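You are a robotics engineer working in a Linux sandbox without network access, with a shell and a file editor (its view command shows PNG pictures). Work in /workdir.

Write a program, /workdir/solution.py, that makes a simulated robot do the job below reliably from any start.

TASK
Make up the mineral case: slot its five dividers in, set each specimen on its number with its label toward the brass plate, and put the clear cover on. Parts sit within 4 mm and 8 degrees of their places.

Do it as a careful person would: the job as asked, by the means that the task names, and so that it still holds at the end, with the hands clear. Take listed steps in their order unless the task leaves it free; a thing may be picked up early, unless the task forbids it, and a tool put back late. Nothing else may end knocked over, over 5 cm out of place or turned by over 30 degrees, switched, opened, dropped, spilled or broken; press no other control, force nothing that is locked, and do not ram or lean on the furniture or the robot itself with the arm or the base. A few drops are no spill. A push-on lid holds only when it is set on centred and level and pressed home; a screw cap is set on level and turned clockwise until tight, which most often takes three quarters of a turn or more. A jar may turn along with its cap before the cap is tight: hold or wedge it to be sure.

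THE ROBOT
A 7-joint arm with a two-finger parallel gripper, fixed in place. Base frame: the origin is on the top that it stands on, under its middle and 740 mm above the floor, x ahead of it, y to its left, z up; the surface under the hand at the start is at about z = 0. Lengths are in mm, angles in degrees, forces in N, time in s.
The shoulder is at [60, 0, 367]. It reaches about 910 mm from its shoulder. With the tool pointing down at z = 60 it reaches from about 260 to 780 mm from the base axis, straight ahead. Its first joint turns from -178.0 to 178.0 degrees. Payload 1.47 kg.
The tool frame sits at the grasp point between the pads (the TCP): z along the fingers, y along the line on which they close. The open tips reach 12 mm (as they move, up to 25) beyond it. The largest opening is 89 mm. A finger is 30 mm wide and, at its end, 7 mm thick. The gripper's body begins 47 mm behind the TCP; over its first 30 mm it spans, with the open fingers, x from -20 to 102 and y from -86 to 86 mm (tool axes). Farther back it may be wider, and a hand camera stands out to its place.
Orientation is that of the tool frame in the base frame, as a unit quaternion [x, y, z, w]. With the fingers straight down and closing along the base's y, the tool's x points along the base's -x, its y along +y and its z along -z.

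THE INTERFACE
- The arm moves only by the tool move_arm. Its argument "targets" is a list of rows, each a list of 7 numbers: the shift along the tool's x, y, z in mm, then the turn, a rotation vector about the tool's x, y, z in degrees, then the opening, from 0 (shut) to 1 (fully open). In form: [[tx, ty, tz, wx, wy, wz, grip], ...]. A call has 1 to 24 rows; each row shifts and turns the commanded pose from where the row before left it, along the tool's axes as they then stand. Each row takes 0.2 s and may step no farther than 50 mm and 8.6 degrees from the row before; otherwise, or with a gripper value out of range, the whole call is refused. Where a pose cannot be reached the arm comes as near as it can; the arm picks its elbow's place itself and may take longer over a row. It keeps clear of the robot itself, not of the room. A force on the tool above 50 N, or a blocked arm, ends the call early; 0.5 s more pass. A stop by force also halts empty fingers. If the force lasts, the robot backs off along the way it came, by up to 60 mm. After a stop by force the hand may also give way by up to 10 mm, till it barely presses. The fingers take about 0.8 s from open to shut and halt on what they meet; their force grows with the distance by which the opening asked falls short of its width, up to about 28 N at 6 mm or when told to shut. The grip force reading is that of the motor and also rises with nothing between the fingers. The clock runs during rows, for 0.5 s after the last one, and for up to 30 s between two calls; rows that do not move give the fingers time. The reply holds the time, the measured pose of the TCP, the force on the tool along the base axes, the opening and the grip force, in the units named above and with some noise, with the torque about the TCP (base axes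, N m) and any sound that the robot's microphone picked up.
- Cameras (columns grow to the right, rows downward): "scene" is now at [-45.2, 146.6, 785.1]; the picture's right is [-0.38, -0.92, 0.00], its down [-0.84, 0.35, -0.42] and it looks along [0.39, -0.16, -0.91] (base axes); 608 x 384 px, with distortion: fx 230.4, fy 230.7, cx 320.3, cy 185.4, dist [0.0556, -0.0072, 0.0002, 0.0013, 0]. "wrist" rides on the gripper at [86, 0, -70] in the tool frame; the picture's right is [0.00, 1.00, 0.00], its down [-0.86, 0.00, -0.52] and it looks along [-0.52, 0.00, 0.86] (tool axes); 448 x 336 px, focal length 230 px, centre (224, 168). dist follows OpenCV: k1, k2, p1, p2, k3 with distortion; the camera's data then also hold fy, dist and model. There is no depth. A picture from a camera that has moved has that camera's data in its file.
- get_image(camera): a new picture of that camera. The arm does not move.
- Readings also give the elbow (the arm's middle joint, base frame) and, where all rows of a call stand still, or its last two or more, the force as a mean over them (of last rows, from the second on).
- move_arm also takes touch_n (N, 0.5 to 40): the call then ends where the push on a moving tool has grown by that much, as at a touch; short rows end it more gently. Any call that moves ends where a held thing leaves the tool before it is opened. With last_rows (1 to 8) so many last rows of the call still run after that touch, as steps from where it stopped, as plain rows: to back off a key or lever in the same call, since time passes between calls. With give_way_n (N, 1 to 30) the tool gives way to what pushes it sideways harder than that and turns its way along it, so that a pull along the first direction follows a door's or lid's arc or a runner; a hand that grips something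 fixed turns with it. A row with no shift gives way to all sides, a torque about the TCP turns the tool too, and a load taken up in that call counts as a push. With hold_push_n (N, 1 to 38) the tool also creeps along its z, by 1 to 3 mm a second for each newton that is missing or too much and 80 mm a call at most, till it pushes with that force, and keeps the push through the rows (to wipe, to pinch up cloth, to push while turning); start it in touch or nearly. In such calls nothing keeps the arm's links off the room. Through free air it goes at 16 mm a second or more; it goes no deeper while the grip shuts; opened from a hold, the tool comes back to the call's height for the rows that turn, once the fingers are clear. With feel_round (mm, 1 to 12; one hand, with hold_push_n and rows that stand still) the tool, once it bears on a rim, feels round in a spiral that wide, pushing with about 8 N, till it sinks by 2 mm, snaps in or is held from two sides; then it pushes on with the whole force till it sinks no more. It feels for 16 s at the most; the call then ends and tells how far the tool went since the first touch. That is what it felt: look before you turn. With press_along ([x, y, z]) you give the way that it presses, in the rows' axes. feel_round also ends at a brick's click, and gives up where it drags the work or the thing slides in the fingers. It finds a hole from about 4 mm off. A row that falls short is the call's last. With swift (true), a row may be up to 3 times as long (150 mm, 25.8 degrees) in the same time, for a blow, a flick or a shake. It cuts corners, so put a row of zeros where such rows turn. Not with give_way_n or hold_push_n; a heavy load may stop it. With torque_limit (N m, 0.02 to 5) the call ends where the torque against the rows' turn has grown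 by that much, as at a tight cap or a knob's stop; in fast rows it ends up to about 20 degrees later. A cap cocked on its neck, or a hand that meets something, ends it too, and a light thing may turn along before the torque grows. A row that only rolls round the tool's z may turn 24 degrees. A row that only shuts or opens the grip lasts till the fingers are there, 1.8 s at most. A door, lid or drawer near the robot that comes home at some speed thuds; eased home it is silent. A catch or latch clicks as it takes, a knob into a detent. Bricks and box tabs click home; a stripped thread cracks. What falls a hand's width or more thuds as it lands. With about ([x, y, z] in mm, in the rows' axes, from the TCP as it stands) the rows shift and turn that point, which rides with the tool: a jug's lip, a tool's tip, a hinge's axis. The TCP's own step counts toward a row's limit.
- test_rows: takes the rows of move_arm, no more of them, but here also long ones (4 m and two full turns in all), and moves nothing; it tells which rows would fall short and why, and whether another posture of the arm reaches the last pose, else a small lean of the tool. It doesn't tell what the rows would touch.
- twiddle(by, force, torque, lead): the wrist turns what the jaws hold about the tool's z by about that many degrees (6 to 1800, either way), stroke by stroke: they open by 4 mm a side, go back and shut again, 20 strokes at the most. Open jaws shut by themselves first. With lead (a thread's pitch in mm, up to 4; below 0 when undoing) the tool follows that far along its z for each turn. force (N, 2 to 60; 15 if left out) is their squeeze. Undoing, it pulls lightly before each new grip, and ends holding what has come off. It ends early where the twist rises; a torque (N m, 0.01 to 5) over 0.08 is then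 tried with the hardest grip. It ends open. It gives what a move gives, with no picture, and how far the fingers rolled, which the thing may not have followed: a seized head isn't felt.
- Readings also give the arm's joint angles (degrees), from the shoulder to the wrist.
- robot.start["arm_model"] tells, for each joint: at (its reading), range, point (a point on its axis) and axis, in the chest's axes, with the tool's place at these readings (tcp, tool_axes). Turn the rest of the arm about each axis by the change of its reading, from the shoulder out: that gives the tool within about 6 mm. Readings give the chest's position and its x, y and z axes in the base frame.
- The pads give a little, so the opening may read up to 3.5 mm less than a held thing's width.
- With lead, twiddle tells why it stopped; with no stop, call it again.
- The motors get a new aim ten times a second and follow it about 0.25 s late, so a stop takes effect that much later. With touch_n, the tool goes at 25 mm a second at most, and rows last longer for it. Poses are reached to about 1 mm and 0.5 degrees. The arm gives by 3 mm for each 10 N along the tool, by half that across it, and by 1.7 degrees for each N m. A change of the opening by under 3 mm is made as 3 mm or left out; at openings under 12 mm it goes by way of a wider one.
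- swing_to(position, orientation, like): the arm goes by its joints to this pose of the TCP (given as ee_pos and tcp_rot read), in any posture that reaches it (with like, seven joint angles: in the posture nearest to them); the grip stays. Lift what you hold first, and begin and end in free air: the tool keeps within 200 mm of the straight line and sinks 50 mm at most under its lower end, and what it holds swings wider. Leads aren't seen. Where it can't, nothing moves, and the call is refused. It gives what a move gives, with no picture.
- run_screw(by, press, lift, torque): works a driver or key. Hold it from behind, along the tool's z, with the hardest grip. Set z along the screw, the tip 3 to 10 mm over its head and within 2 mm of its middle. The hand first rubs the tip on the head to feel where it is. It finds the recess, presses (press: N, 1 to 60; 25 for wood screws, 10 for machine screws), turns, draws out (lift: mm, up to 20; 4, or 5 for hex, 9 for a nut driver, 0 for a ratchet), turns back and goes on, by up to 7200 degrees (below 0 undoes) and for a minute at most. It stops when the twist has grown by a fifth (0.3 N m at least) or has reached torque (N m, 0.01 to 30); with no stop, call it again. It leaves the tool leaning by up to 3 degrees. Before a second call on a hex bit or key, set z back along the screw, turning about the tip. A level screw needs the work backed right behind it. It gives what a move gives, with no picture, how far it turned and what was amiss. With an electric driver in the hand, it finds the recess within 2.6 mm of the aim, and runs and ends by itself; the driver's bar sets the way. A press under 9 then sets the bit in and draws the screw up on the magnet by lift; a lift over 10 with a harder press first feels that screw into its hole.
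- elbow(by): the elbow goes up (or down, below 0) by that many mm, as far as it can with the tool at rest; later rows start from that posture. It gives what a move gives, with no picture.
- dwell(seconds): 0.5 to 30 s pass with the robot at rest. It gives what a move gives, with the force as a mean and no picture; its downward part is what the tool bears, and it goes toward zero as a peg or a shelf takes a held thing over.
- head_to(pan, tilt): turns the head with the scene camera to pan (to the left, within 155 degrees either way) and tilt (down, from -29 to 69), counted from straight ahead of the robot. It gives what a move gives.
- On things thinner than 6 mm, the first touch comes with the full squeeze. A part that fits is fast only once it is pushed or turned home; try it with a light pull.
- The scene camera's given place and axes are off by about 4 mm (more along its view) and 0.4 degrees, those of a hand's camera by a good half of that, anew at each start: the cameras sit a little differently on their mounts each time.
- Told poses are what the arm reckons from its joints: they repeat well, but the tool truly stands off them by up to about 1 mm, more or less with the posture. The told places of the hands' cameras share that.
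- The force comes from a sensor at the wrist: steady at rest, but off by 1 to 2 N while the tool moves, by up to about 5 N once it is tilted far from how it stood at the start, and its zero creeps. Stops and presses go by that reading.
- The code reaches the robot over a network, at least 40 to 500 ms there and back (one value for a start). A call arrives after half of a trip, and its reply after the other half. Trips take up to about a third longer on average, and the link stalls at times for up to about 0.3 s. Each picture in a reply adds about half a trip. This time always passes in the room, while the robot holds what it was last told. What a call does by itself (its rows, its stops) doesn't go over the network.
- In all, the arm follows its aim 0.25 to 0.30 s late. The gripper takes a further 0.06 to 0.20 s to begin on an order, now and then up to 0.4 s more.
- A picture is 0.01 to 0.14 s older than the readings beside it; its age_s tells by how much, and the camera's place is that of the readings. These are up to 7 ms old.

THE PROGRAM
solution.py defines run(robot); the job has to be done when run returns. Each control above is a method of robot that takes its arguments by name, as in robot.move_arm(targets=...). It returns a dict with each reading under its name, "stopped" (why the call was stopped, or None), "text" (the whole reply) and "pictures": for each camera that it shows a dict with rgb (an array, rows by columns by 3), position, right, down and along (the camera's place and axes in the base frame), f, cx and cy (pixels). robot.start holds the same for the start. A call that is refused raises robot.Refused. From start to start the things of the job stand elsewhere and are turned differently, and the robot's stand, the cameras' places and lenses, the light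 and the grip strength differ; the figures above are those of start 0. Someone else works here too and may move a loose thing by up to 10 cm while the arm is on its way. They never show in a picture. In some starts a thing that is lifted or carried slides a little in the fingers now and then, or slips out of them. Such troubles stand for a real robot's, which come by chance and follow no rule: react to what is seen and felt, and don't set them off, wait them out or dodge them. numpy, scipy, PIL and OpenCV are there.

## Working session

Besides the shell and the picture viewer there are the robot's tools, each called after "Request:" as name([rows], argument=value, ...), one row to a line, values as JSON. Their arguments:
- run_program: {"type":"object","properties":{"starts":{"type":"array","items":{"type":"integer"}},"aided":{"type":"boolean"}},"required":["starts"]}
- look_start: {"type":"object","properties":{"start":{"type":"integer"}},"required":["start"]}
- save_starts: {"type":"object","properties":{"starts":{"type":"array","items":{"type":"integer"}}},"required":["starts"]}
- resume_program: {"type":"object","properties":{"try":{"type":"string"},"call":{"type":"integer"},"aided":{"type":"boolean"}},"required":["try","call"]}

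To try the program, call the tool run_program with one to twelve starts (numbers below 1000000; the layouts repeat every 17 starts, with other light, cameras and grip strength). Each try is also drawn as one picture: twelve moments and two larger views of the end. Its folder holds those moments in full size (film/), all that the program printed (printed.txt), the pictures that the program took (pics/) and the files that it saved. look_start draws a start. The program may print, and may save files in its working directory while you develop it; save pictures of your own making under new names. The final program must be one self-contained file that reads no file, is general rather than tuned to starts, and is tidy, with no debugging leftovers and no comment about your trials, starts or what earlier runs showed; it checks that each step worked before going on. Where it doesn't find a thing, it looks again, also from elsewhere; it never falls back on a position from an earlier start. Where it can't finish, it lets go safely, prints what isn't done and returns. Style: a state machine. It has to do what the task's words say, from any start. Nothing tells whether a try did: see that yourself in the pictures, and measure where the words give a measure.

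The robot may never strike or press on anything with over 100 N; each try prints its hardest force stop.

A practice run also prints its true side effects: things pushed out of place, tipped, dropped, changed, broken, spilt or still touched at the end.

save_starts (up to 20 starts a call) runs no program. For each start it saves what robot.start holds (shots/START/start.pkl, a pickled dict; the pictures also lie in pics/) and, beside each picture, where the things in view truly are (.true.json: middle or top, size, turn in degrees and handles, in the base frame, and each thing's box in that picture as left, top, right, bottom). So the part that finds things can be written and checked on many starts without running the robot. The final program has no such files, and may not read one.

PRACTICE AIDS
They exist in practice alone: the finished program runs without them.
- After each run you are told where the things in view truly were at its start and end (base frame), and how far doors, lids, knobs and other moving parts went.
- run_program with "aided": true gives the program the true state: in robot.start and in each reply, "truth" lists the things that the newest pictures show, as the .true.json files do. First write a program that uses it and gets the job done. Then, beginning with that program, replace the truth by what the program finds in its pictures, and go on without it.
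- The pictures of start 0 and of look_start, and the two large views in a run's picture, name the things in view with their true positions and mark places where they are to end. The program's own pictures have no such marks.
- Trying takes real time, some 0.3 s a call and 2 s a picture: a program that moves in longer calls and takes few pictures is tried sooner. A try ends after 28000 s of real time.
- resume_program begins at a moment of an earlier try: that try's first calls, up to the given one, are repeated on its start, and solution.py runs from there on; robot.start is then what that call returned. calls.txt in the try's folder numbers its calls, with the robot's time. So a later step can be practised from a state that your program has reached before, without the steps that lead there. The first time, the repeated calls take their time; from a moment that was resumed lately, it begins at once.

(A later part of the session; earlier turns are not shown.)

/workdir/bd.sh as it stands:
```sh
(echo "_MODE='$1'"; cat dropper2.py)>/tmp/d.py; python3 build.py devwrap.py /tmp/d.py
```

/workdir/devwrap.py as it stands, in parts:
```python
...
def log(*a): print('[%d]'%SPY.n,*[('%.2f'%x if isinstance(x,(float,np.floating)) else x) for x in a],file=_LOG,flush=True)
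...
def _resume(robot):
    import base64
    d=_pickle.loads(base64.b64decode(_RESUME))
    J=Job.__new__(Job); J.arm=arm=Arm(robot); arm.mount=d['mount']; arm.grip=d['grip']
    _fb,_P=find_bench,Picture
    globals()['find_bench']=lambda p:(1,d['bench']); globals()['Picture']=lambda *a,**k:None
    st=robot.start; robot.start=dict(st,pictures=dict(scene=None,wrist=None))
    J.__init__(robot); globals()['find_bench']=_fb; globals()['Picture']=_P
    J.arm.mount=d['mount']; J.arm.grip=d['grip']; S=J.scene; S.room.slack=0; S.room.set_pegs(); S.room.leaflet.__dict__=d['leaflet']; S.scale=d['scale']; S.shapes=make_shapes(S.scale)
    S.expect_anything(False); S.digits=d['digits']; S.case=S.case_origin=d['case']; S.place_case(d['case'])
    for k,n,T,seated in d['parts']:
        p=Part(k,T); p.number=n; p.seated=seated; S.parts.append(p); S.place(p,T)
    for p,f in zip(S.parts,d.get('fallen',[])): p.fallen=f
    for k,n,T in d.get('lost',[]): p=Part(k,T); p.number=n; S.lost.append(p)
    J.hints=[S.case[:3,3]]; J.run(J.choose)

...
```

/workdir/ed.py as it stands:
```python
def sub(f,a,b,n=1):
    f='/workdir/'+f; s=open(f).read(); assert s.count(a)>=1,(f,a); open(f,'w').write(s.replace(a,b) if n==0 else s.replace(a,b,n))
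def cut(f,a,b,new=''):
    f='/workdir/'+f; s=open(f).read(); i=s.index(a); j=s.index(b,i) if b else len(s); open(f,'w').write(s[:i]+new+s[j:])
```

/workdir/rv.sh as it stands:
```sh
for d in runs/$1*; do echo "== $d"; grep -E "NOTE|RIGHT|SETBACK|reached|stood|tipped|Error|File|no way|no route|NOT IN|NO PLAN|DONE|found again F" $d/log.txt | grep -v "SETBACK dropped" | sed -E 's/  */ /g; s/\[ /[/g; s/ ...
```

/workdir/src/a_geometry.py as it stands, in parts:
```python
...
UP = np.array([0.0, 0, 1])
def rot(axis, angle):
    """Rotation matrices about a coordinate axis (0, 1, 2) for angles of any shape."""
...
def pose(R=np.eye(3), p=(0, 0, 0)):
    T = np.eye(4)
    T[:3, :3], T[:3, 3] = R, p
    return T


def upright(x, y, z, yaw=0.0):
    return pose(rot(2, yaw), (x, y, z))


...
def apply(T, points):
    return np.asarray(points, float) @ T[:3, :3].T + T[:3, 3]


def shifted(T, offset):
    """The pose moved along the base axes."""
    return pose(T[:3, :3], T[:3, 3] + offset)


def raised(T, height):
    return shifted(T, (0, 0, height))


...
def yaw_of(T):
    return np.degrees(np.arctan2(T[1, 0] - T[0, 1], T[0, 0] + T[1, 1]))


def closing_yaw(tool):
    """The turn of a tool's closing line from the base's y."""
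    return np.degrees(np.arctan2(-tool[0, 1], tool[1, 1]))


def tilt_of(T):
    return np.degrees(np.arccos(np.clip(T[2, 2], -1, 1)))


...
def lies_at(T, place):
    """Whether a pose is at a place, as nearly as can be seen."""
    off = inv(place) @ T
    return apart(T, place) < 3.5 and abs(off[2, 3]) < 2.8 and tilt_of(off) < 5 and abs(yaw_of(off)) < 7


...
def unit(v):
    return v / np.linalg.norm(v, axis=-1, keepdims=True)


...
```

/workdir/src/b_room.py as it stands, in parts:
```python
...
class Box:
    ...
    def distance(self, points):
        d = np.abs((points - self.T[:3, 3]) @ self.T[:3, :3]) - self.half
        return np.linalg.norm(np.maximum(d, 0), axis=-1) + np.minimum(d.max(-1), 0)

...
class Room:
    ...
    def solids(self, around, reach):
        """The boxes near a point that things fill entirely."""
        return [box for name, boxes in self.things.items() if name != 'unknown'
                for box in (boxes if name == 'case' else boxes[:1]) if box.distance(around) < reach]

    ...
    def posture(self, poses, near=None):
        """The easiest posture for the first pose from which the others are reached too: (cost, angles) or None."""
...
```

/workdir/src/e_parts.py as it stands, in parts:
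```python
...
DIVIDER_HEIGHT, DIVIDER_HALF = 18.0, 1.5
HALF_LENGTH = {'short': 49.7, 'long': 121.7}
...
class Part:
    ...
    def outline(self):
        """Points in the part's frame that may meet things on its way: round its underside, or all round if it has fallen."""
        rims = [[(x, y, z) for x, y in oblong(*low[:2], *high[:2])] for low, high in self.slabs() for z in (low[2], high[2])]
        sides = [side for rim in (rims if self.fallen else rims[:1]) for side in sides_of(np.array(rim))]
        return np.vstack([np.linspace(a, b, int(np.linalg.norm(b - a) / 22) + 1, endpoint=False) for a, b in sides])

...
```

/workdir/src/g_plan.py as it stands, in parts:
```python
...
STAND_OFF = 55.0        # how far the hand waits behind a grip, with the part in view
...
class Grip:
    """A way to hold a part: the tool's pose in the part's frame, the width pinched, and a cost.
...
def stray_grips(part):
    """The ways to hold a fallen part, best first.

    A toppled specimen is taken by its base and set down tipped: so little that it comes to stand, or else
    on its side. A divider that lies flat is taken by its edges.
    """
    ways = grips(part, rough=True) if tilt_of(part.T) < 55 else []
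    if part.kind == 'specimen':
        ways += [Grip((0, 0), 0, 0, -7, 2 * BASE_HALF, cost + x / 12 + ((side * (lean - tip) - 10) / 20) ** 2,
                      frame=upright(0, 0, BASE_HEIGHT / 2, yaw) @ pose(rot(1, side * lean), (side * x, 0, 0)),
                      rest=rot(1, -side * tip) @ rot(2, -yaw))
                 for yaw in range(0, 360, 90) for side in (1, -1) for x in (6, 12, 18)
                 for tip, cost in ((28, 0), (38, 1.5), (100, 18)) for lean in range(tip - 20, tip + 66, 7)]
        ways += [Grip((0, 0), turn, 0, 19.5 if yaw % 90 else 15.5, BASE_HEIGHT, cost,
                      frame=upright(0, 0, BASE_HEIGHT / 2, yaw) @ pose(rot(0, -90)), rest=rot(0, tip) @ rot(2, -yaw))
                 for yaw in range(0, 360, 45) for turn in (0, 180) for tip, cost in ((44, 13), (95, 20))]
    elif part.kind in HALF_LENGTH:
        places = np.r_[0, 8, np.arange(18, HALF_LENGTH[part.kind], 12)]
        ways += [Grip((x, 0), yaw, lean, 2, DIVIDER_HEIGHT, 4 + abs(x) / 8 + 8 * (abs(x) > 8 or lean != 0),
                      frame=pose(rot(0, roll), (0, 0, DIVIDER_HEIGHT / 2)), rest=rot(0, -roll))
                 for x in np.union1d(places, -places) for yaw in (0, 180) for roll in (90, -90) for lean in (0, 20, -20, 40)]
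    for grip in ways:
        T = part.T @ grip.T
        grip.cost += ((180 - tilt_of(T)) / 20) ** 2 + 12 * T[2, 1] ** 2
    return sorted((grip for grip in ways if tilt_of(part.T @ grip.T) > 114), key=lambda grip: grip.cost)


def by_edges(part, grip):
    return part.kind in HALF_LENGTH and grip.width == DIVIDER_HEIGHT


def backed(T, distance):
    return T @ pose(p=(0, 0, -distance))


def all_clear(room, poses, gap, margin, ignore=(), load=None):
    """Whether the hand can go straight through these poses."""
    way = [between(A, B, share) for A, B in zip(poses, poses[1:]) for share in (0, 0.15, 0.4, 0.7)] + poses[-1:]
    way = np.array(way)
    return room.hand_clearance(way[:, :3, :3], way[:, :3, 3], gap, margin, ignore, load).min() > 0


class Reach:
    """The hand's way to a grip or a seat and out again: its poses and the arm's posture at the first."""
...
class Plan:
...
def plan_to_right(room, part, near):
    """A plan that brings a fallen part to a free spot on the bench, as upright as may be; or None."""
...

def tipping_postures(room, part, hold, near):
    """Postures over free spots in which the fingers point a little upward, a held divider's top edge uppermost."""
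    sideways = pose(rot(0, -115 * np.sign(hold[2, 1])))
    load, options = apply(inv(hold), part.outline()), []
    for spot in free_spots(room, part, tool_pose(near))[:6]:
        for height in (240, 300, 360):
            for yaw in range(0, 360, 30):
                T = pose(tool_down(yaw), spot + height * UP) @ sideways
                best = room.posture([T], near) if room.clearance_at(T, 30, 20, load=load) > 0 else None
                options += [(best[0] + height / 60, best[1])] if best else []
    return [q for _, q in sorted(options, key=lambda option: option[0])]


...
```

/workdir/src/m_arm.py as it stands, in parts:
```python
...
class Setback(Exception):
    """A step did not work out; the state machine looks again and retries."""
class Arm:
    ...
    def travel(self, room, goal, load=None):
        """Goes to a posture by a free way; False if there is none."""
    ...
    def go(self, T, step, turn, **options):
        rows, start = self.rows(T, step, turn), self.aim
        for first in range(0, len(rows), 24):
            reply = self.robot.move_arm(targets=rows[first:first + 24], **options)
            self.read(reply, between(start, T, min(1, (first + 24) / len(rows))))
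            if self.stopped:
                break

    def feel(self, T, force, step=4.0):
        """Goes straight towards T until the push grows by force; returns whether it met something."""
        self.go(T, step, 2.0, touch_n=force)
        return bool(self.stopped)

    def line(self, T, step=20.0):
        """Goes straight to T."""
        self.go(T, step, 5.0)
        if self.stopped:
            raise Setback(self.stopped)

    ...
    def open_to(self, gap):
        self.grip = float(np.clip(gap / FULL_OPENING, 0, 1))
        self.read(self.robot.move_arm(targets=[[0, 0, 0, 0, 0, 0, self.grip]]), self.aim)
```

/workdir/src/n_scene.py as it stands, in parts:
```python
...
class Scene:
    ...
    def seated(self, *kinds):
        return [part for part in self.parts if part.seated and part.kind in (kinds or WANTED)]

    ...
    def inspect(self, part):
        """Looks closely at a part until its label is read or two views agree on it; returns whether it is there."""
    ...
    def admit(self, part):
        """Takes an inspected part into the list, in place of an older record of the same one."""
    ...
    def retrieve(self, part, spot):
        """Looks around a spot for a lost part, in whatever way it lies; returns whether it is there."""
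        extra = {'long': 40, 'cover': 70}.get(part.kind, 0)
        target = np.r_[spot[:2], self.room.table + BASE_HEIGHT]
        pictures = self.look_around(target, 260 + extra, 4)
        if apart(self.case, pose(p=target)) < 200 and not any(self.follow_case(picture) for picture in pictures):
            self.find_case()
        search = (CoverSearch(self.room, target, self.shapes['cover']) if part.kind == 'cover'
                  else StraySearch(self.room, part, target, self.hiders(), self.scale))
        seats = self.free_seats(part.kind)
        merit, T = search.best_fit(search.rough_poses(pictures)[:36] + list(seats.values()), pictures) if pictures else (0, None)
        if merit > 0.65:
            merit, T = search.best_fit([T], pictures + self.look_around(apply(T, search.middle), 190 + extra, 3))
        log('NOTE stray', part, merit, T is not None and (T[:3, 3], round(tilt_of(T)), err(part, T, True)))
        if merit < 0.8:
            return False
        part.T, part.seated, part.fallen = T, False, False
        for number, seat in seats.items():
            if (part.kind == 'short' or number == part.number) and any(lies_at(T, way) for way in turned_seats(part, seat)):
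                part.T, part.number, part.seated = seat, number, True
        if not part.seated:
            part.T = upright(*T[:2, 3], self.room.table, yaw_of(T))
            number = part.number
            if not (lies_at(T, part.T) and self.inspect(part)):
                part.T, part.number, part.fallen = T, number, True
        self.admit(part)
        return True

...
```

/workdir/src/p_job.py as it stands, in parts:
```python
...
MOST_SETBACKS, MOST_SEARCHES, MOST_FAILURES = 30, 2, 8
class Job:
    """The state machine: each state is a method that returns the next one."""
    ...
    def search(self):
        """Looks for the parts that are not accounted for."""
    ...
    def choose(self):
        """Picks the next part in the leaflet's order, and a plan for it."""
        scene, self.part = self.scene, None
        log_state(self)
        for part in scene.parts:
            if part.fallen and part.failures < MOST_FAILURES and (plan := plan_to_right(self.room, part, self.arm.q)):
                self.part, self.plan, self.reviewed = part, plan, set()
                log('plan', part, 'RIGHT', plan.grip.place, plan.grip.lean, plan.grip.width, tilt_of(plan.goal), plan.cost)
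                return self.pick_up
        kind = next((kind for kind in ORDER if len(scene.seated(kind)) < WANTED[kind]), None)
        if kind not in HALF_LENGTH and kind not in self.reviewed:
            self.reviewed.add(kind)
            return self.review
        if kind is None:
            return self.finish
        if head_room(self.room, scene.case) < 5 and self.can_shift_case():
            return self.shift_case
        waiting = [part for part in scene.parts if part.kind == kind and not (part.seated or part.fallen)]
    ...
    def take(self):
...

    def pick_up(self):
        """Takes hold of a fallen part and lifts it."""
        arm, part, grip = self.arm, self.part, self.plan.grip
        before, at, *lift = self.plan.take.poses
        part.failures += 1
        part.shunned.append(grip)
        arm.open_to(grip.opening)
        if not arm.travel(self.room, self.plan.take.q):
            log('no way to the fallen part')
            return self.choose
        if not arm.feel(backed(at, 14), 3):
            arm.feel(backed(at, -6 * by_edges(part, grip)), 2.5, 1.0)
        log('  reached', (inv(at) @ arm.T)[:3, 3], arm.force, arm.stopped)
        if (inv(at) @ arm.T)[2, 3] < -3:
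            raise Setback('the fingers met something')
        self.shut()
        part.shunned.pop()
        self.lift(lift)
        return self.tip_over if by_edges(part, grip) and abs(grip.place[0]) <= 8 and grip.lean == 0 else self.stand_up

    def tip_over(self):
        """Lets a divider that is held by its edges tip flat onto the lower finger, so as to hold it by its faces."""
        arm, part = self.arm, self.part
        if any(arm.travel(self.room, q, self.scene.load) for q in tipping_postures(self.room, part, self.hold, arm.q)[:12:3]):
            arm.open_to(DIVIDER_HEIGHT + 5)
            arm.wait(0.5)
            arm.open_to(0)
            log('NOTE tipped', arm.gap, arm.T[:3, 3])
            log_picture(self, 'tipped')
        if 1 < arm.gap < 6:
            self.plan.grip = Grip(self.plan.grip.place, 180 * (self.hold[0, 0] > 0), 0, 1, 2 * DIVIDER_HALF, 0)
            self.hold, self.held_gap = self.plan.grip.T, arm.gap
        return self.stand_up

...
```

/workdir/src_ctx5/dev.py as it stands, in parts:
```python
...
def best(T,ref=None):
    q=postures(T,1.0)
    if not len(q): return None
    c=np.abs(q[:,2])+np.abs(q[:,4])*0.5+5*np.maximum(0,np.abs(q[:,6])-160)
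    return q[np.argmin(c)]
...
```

View /workdir/view/a.png

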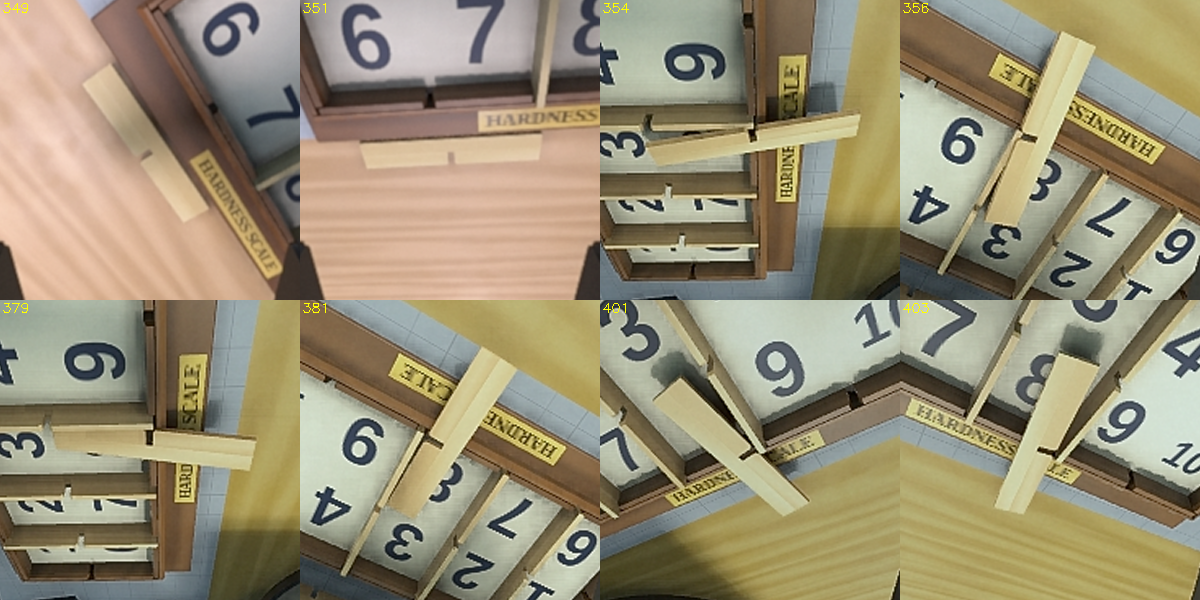

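```bash
cd /workdir && cat > e_.py <<'E'
from ed import *
cut('src/g_plan.py',"        ways += [Grip((x, 0), yaw, lean, 2, DIVIDER_HEIGHT","    for grip in ways:",'''        ways += [Grip((x, 0), yaw, lean, lowest, DIVIDER_HEIGHT, cost + abs(x) / 12 + 5 * (abs(x) > 8) + 7 * (lean != 0),
                      frame=pose(rot(0, roll), (0, 0, DIVIDER_HEIGHT / 2)), rest=rot(0, -roll))
                 for x in np.union1d(places, -places) for yaw in (0, 180) for roll in (90, -90) for lean in (0, 20, -20, 40)
                 for lowest, cost in ((-3, 4), (0.7, 7), (1.8, 16))]
''')
sub('src/g_plan.py','-115 * np.sign','-105 * np.sign')
sub('src/g_plan.py','''def tipping_postures(''','''def plan_to_drag(room, part, near):
    """A plan that draws a flat divider, under the shut fingers, to where there is more room beside it; or None."""
    if part.kind not in HALF_LENGTH or abs(part.T[2, 1]) < 0.97:
        return None
    top = apply(part.T, part.outline()) + 2 * UP
    beside = [box for box in room.solids(top[0], 300) + room.pegs
              if box not in room.things[part] and box.high[2] > top[:, 2].mean()]

    def room_beside(offset):
        return np.min([box.distance(top + offset) for box in beside] + [np.full(len(top), 16)], axis=0)

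    offsets = [length * rot(2, yaw)[:, 0] for length in (16, 28) for yaw in range(0, 360, 20)]
    offsets = [offset for offset in offsets if min(room_beside(share * offset).min() for share in (0.3, 0.6, 1)) > 0]
    for offset in sorted(offsets, key=lambda offset: -room_beside(offset).mean())[:4]:
        for grip in stray_grips(part):
            at = raised(shifted(part.T @ grip.T, 3 * unit(offset)), 3)
            poses = [backed(at, STAND_OFF), at, shifted(at, offset), raised(shifted(at, offset), STAND_OFF)]
            if all_clear(room, poses, 0, 1.5, (part,)) and (best := room.posture(poses, near)):
                return Plan(best[0], None, Reach(poses, *best), shifted(part.T, offset), False)
    return None


def tipping_postures(''')
cut('src/p_job.py',"        for part in scene.parts:\n            if part.fallen and","        kind = next(",'''        for part in scene.parts:
            if part.fallen and part.failures < MOST_FAILURES:
                self.part, self.reviewed = part, set()
                return self.pick_up
''')
cut('src/p_job.py',"    def pick_up(self):","        arm.open_to(grip.opening)\n        if not arm.travel(self.room, self.plan.take.q):\n            log('no way to the fallen",'''    def pick_up(self):
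        """Takes hold of a fallen part and lifts it."""
        arm, part = self.arm, self.part
        part.failures += 1
        self.plan = plan_to_right(self.room, part, arm.q)
        if self.plan is None:
            return self.drag
        grip, (before, at, *lift) = self.plan.grip, self.plan.take.poses
        log('plan', part, 'RIGHT', grip.place, grip.lean, grip.width, tilt_of(self.plan.goal), self.plan.cost)
        part.shunned.append(grip)
''')
sub('src/p_job.py',"grip, (before, at, *lift) = self.plan.grip","grip, (_, at, *lift) = self.plan.grip")
sub('src/p_job.py',"backed(at, -6 * by_edges(part, grip))","backed(at, -3.5 * by_edges(part, grip))")
sub('src/p_job.py','''    def tip_over(self):''','''    def drag(self):
        """Draws a flat divider away from what leaves no room for a finger beside it."""
        arm, plan = self.arm, plan_to_drag(self.room, self.part, self.arm.q)
        arm.open_to(0)
        if plan is None or not arm.travel(self.room, plan.take.q):
            self.part.failures += 2
            raise Setback('there is no way to take hold of it')
        _, at, there, _ = plan.take.poses
        if not arm.feel(backed(at, 12), 3) and arm.feel(backed(at, -6), 2.5, 1.0):
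            arm.go(shifted(arm.T, there[:3, 3] - at[:3, 3]), 2.0, 2.0, hold_push_n=4)
            log('NOTE dragged', arm.T[:3, 3] - at[:3, 3], arm.force)
        arm.line(raised(arm.T, STAND_OFF))
        return self.recover

    def tip_over(self):''')
cut('src/n_scene.py',"        if not part.seated:\n            part.T = upright(*T","        self.admit(part)\n        return True",'''        if not part.seated:
            other_way_up = part.kind in HALF_LENGTH and T[2, 2] < -0.9
            part.T, number = upright(*apply(T, search.middle)[:2], self.room.table, yaw_of(T)), part.number
            if not ((other_way_up or lies_at(T, part.T)) and self.inspect(part)):
                part.number, part.fallen = number, True
                part.T = raised(T, max(0, self.room.table - part.lowest(T)))
''')
sub('src/n_scene.py',"self.room.table, yaw_of(T)), part.number","self.room.table, heading_of(T)), part.number")
sub('src/a_geometry.py','''def closing_yaw(tool):''','''def heading_of(T):
    """The direction of a pose's x, however it is rolled."""
    return np.degrees(np.arctan2(T[1, 0], T[0, 0]))


def closing_yaw(tool):''')
sub('devwrap.py',"J=Job.__new__(Job)","J=Job.__new__(globals().get('Dropper',Job))")
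E
python3 e_.py; python3 build.py devwrap.py runs/032_start138/state0351.pkl; cat > stop5.py <<'E'
_choose=Job.choose
def choose(s):
    return s.report if len(s.scene.seated())>=5 else _choose(s)
Job.choose=choose
E
python3 build.py devwrap.py stop5.py runs/032_start138/state0351.pkl
```

```text
(no output)
```

Request:
resume_program(try="032_start138", call=351, aided=true)

```text
start 138: the program ran to its end; ended at 974 s after 194 calls; force stops 0; side effects: none; picture: runs/033_start138/film.png
truly, at the start (base frame, mm): mineral case middle [211.0, 354.0, 8.0], turned -86.0 degrees; short divider middle [390.0, 343.0, 8.0], turned 1.0 degrees; short divider middle [400.0, 399.0, 8.0], turned 7.0 degrees; short divider middle [403.0, 290.0, 8.0], turned -1.0 degrees; short divider middle [410.0, 202.0, 8.0], turned -4.0 degrees; long divider middle [309.0, 343.0, 8.0], turned -91.0 degrees; talc specimen middle [374.0, 143.0, 17.0], turned -90.0 degrees; gypsum specimen middle [503.0, 551.0, 17.0], turned -13.0 degrees; calcite specimen middle [253.0, -93.0, 16.0], turned 178.0 degrees; fluorite specimen middle [251.0, 544.0, 16.0], turned -149.0 degrees; apatite specimen middle [85.0, 740.0, 17.0], turned -131.0 degrees; feldspar specimen middle [171.0, 118.0, 17.0], turned -77.0 degrees; quartz specimen middle [233.0, 638.0, 18.0], turned -7.0 degrees; topaz specimen middle [326.0, 666.0, 18.0], turned -56.0 degrees; corundum specimen middle [187.0, 783.0, 17.0], turned -84.0 degrees; diamond specimen middle [407.0, 484.0, 16.0], turned -170.0 degrees
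truly, at the end (base frame, mm): mineral case middle [211.0, 354.0, 8.0], turned -86.0 degrees; short divider middle [221.0, 283.0, 14.0], turned 4.0 degrees; short divider middle [219.0, 331.0, 14.0], turned 4.0 degrees; short divider middle [215.0, 379.0, 14.0], turned -176.0 degrees; short divider middle [212.0, 426.0, 14.0], turned 4.0 degrees; long divider middle [217.0, 354.0, 14.0], turned -86.0 degrees; talc specimen middle [374.0, 143.0, 17.0], turned -90.0 degrees; gypsum specimen middle [503.0, 551.0, 17.0], turned -13.0 degrees; fluorite specimen middle [251.0, 544.0, 16.0], turned -149.0 degrees; apatite specimen middle [85.0, 740.0, 17.0], turned -131.0 degrees; quartz specimen middle [233.0, 638.0, 18.0], turned -7.0 degrees; topaz specimen middle [326.0, 666.0, 18.0], turned -56.0 degrees; corundum specimen middle [187.0, 783.0, 17.0], turned -84.0 degrees; diamond specimen middle [407.0, 484.0, 16.0], turned -170.0 degrees; case cover middle [413.0, -27.0, 32.0], turned -83.0 degrees; mineral leaflet middle [585.0, 266.0, 123.0], turned -81.0 degrees
Not done: specimens (10 not in place), cover (1 not in place)
```

```bash
cd /workdir && bash rv.sh 033
```

```text
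== runs/033_start138
[5] dragged [-14.1 5.4 -2.4] [2. -1.3 3. ]
[23] stray a short 1.12 [239.7, 418.2, 16.2], 87, [-0. , -0.3, -0.3, 10.8, 87.1, 84. ]
[23] plan a short RIGHT -0.0, 0 0 18.00 90.00 7.90
[27] reached [0.5 -0. 3.4] [0. 0.1 -0.9] None
[33] tipped 2.80 [10.7 343.9 238.2]
[34] tipped err [-6.8 -12. 2.9 -0. 15.1 105. ]
[37] stood -0.63 [0.1 -0.3 -0.2] 2.80
[58] stray a short 1.17 [4.3, 433.5, -1.2], 0, [-0.7, 0.6, -0.2, -0.1, 0.4, 0. ]
[84] SETBACK it is gone [310. 342.4 86.4]
[101] stray a long 1.05 [307.8, 343.3, 0.8], 89, [-0.2, 0.3, 1. , 0.2, 89.2, 90. ]
[101] plan a long RIGHT 114.0, 0 20 18.00 90.00 31.63
[105] reached [0.1 0.2 2.9] [0.2 -0.6 -0.3] touch
[113] stood -1.92 [0. -0.2 -0.1] 18.00
[133] stray a long 1.21 [3.8, 433.7, 1.1], 91, [0. , 0.2, 1. , 0.1, 90.6, 90. ]
[133] plan a long RIGHT 0.0, 0 0 18.00 90.00 8.35
[137] reached [-0.1 0.3 3.2] [0.4 -0.6 -0.3] touch
[145] tipped 2.80 [10.4 344.1 238.9]
[146] tipped err [5.8 -9. 2.5 0.2 14.7 105. ]
[149] stood -0.83 [0.1 -0.3 0. ] 2.80
[170] stray a long 1.13 [4.8, 433.2, -1.5], 0, [-0.2, 0.2, -0.5, -0.3, 0.2, 0. ]
```

```bash
cd /workdir && ls && wc -l src/*.py && ls runs | tail -20 && sed -n 1,40p runs/033_start138/trace.txt | cut -c1-250
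```

```text
D.py
L.py
Q.pkl
bd.sh
build.py
cal.pkl
collect.py
devwrap.py
dropper.py
dropper2.py
e_.py
ed.py
ev.py
ev.sh
fallen0.pkl
fallen1.pkl
holds.py
kin_check.py
labels.pkl
mont.py
montage.py
off.py
pics
probe.py
probe2.py
probe3.py
r43.sh
r45.sh
runs
rv.sh
shots
show.sh
solution.py
src
src_ctx3
src_ctx4
src_ctx5
start0
stop5.py
survey_test.py
t1.py
t10.py
t11.py
t12.py
t13.py
t14.py
t15.py
t16.py
t17.py
t18.py
t19.py
t2.py
t20.py
t21.py
t22.py
t23.py
t24.py
t25.py
t26.py
t27.py
t28.py
t29.py
t3.py
t30.py
t31.py
t32.py
t33.py
t34.py
t35.py
t36.py
t37.py
t38.py
t4.py
t40.py
t41.py
t42.py
t43.py
t44.py
t45.py
t46.py
t47.py
t48.py
t5.py
t6.py
t7.py
t8.py
t9.py
tab.py
true0.pkl
true1.pkl
v1.py
v2.py
v3.py
v4.py
view
x.py
   232 src/a_geometry.py
   223 src/b_room.py
   132 src/c_see.py
   138 src/d_fit.py
    32 src/dev.py
   151 src/e_parts.py
   220 src/f_find.py
   326 src/g_plan.py
   188 src/h_stray.py
    63 src/kin.py
    93 src/m_arm.py
   406 src/n_scene.py
   465 src/p_job.py
  2669 total
028_start132
028_start133
028_start135
029_start137
029_start138
029_start141
029_start145
029_start151
030_start139
030_start140
030_start154
030_start155
030_start168
031_start200
031_start201
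031_start202
031_start203
032_start137
032_start138
033_start138
1 move_arm 620.9 [145.5, 415.0, 100.2] q [64, 20, 9, 134, 22, 32, 54] F [-0.2, -0.8, -0.2] [0.1, -0.01, -0.04] gap 0.0 20.9  
2 swing_to 623.2 [122.5, 416.4, 80.7] q [73, 21, 8, 138, -4, 21, -10] F [0.0, -0.1, -0.2] [0.01, 0.0, 0.0] gap 0.0 21.2  
3 move_arm 626.2 [121.4, 417.0, 37.6] q [73, 29, 6, 137, -5, 14, -10] F [0.0, -0.3, 0.3] [0.04, 0.01, 0.0] gap 0.0 21.6  
4 move_arm 630.6 [121.0, 416.2, 23.2] q [74, 32, 6, 136, -6, 12, -9] F [-0.1, -0.4, 0.3] [0.04, 0.01, 0.0] gap 0.0 21.0 stopped in row 18: the force on the tool changed by as much as was asked; the commanded po 
5 move_arm 633.3 [107.1, 421.3, 23.2] q [77, 32, 5, 136, -6, 13, -7] F [2.0, -1.3, 3.0] [0.05, -0.01, 0.0] gap 0.0 21.5  
6 move_arm 634.7 [106.6, 420.6, 76.9] q [74, 22, 8, 138, -4, 20, -8] F [0.1, -0.1, -0.2] [0.01, 0.03, -0.01] gap 0.0 21.4  
7 move_arm 636.2 [106.8, 421.0, 76.8] q [74, 22, 8, 138, -4, 20, -8] F [-0.1, -0.1, -0.1] [0.01, 0.0, -0.01] gap 12.0 0.0  
8 move_arm 637.5 [106.8, 420.8, 98.2] q [73, 18, 9, 138, -3, 24, -8] F [0.0, -0.2, -0.6] [0.02, 0.01, -0.01] gap 12.0 0.0  
9 move_arm 639.4 [107.0, 421.1, 98.2] q [73, 18, 9, 138, -3, 24, -8] F [-0.2, -0.2, -0.1] [0.02, -0.02, 0.0] gap 88.8 0.1  
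10 swing_to 640.7 [132.0, 426.3, 178.0] q [82, 5, -2, 141, 2, 30, -12] F [0.2, -0.2, -0.6] [0.03, 0.03, 0.0] gap 88.8 0.2  
11 get_image taken
12 swing_to 642.9 [74.1, 449.7, 163.9] q [81, 17, 12, 124, -21, 50, -42] F [0.1, -0.3, -0.3] [0.05, 0.01, 0.0] gap 88.8 0.1  
13 get_image taken
14 swing_to 646.2 [123.1, 410.2, 177.7] q [77, 6, 3, 136, 6, 41, -134] F [-0.1, 0.0, -0.3] [-0.01, 0.0, 0.0] gap 88.8 0.1  
15 get_image taken
16 swing_to 648.6 [218.1, 366.4, 145.8] q [46, 17, 1, 135, 55, 56, -147] F [-0.2, -0.7, 0.1] [0.06, -0.03, -0.08] gap 88.8 0.0  
17 get_image taken
18 swing_to 654.8 [245.5, 413.3, 117.7] q [67, 20, -2, 130, 10, 33, -123] F [0.1, -0.6, -0.4] [0.08, 0.02, -0.02] gap 88.8 0.0  
19 get_image taken
20 swing_to 657.0 [220.6, 394.7, 115.9] q [71, 13, -5, 150, -16, 2, -158] F [0.4, -0.3, -0.2] [0.04, 0.07, 0.03] gap 88.8 0.0  
21 get_image taken
22 swing_to 661.7 [225.7, 402.4, 117.7] q [68, 15, 0, 141, -2, 20, 10] F [0.0, 0.0, -0.5] [0.0, 0.0, 0.0] gap 88.8 0.1  
23 get_image taken
24 move_arm 664.4 [225.6, 402.3, 117.5] q [68, 15, 0, 141, -2, 20, 9] F [0.1, 0.0, -0.6] [0.01, 0.02, 0.0] gap 31.6 0.0  
25 swing_to 666.5 [227.7, 429.7, 95.4] q [70, 28, 1, 121, -11, 42, -41] F [-0.2, -0.7, -0.6] [0.06, -0.02, 0.01] gap 31.6 0.0  
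26 move_arm 669.5 [229.5, 421.2, 55.9] q [70, 32, 1, 122, -12, 36, -40] F [-0.1, -0.1, -0.6] [0.0, -0.01, 0.0] gap 31.6 0.2  
27 move_arm 674.0 [230.4, 418.4, 38.4] q [70, 35, 0, 122, -13, 34, -39] F [0.0, 0.1, -0.9] [-0.04, -0.01, 0.0] gap 31.6 0.0  
28 move_arm 675.4 [230.4, 418.3, 38.5] q [70, 35, 0, 122, -13, 34, -39] F [-0.1, 0.0, -0.8] [-0.02, -0.01, 0.0] gap 18.0 28.0  
29 move_arm 677.4 [231.1, 418.4, 93.5] q [68, 27, 2, 123, -12, 40, -41] F [-0.1, -0.2, -0.8] [0.0, -0.01, -0.01] gap 18.0 28.0  
30 swing_to 680.5 [10.6, 343.9, 238.5] q [69, 63, 14, 79, 27, 137, -61] F [-0.1, -0.7, -1.5] [-0.21, 0.1, -0.07] gap 18.0 27.7  
31 move_arm 682.3 [10.7, 343.9, 238.2] q [69, 63, 14, 79, 27, 137, -61] F [0.0, -0.8, -1.6] [-0.23, 0.1, -0.09] gap 23.2 0.1  
32 dwell 683.6 [10.7, 343.9, 238.2] q [69, 63, 14, 79, 27, 137, -61] F [0.1, -0.8, -1.6] [-0.22, 0.1, -0.1] gap 23.2 0.0  
33 move_arm 685.0 [10.7, 343.9, 238.2] q [69, 63, 14, 79, 27, 137, -61] F [0.0, -0.7, -1.4] [-0.2, 0.1, -0.09] gap 2.8 25.2  
34 get_image taken
35 swing_to 688.8 [4.6, 433.3, 82.2] q [83, 23, 13, 135, -13, 23, -73] F [0.2, -0.5, -0.2] [0.07, 0.03, -0.01] gap 2.8 25.1  
36 move_arm 692.0 [4.2, 434.2, 36.9] q [85, 31, 10, 133, -18, 16, -70] F [0.4, -0.7, -0.8] [0.11, 0.06, 0.0] gap 2.8 24.9  
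37 move_arm 695.8 [4.1, 433.3, 23.6] q [86, 34, 8, 133, -18, 15, -69] F [0.1, -0.3, -0.2] [0.06, 0.02, 0.01] gap 2.8 25.0 stopped in row 15: the force on the tool changed by as much as was asked; the commanded po 
38 move_arm 697.0 [4.1, 433.5, 24.1] q [86, 34, 8, 133, -18, 15, -69] F [0.6, 0.1, 1.5] [0.05, 0.05, 0.0] gap 12.0 0.0  
39 move_arm 698.5 [4.1, 433.4, 23.6] q [86, 34, 8, 133, -18, 15, -69] F [0.5, -0.6, 0.0] [0.1, 0.09, 0.0] gap 2.8 25.1  
40 move_arm 699.9 [4.1, 433.6, 24.1] q [86, 34, 8, 133, -18, 15, -69] F [0.9, 0.4, 0.6] [0.07, 0.1, 0.0] gap 11.6 0.1  
```

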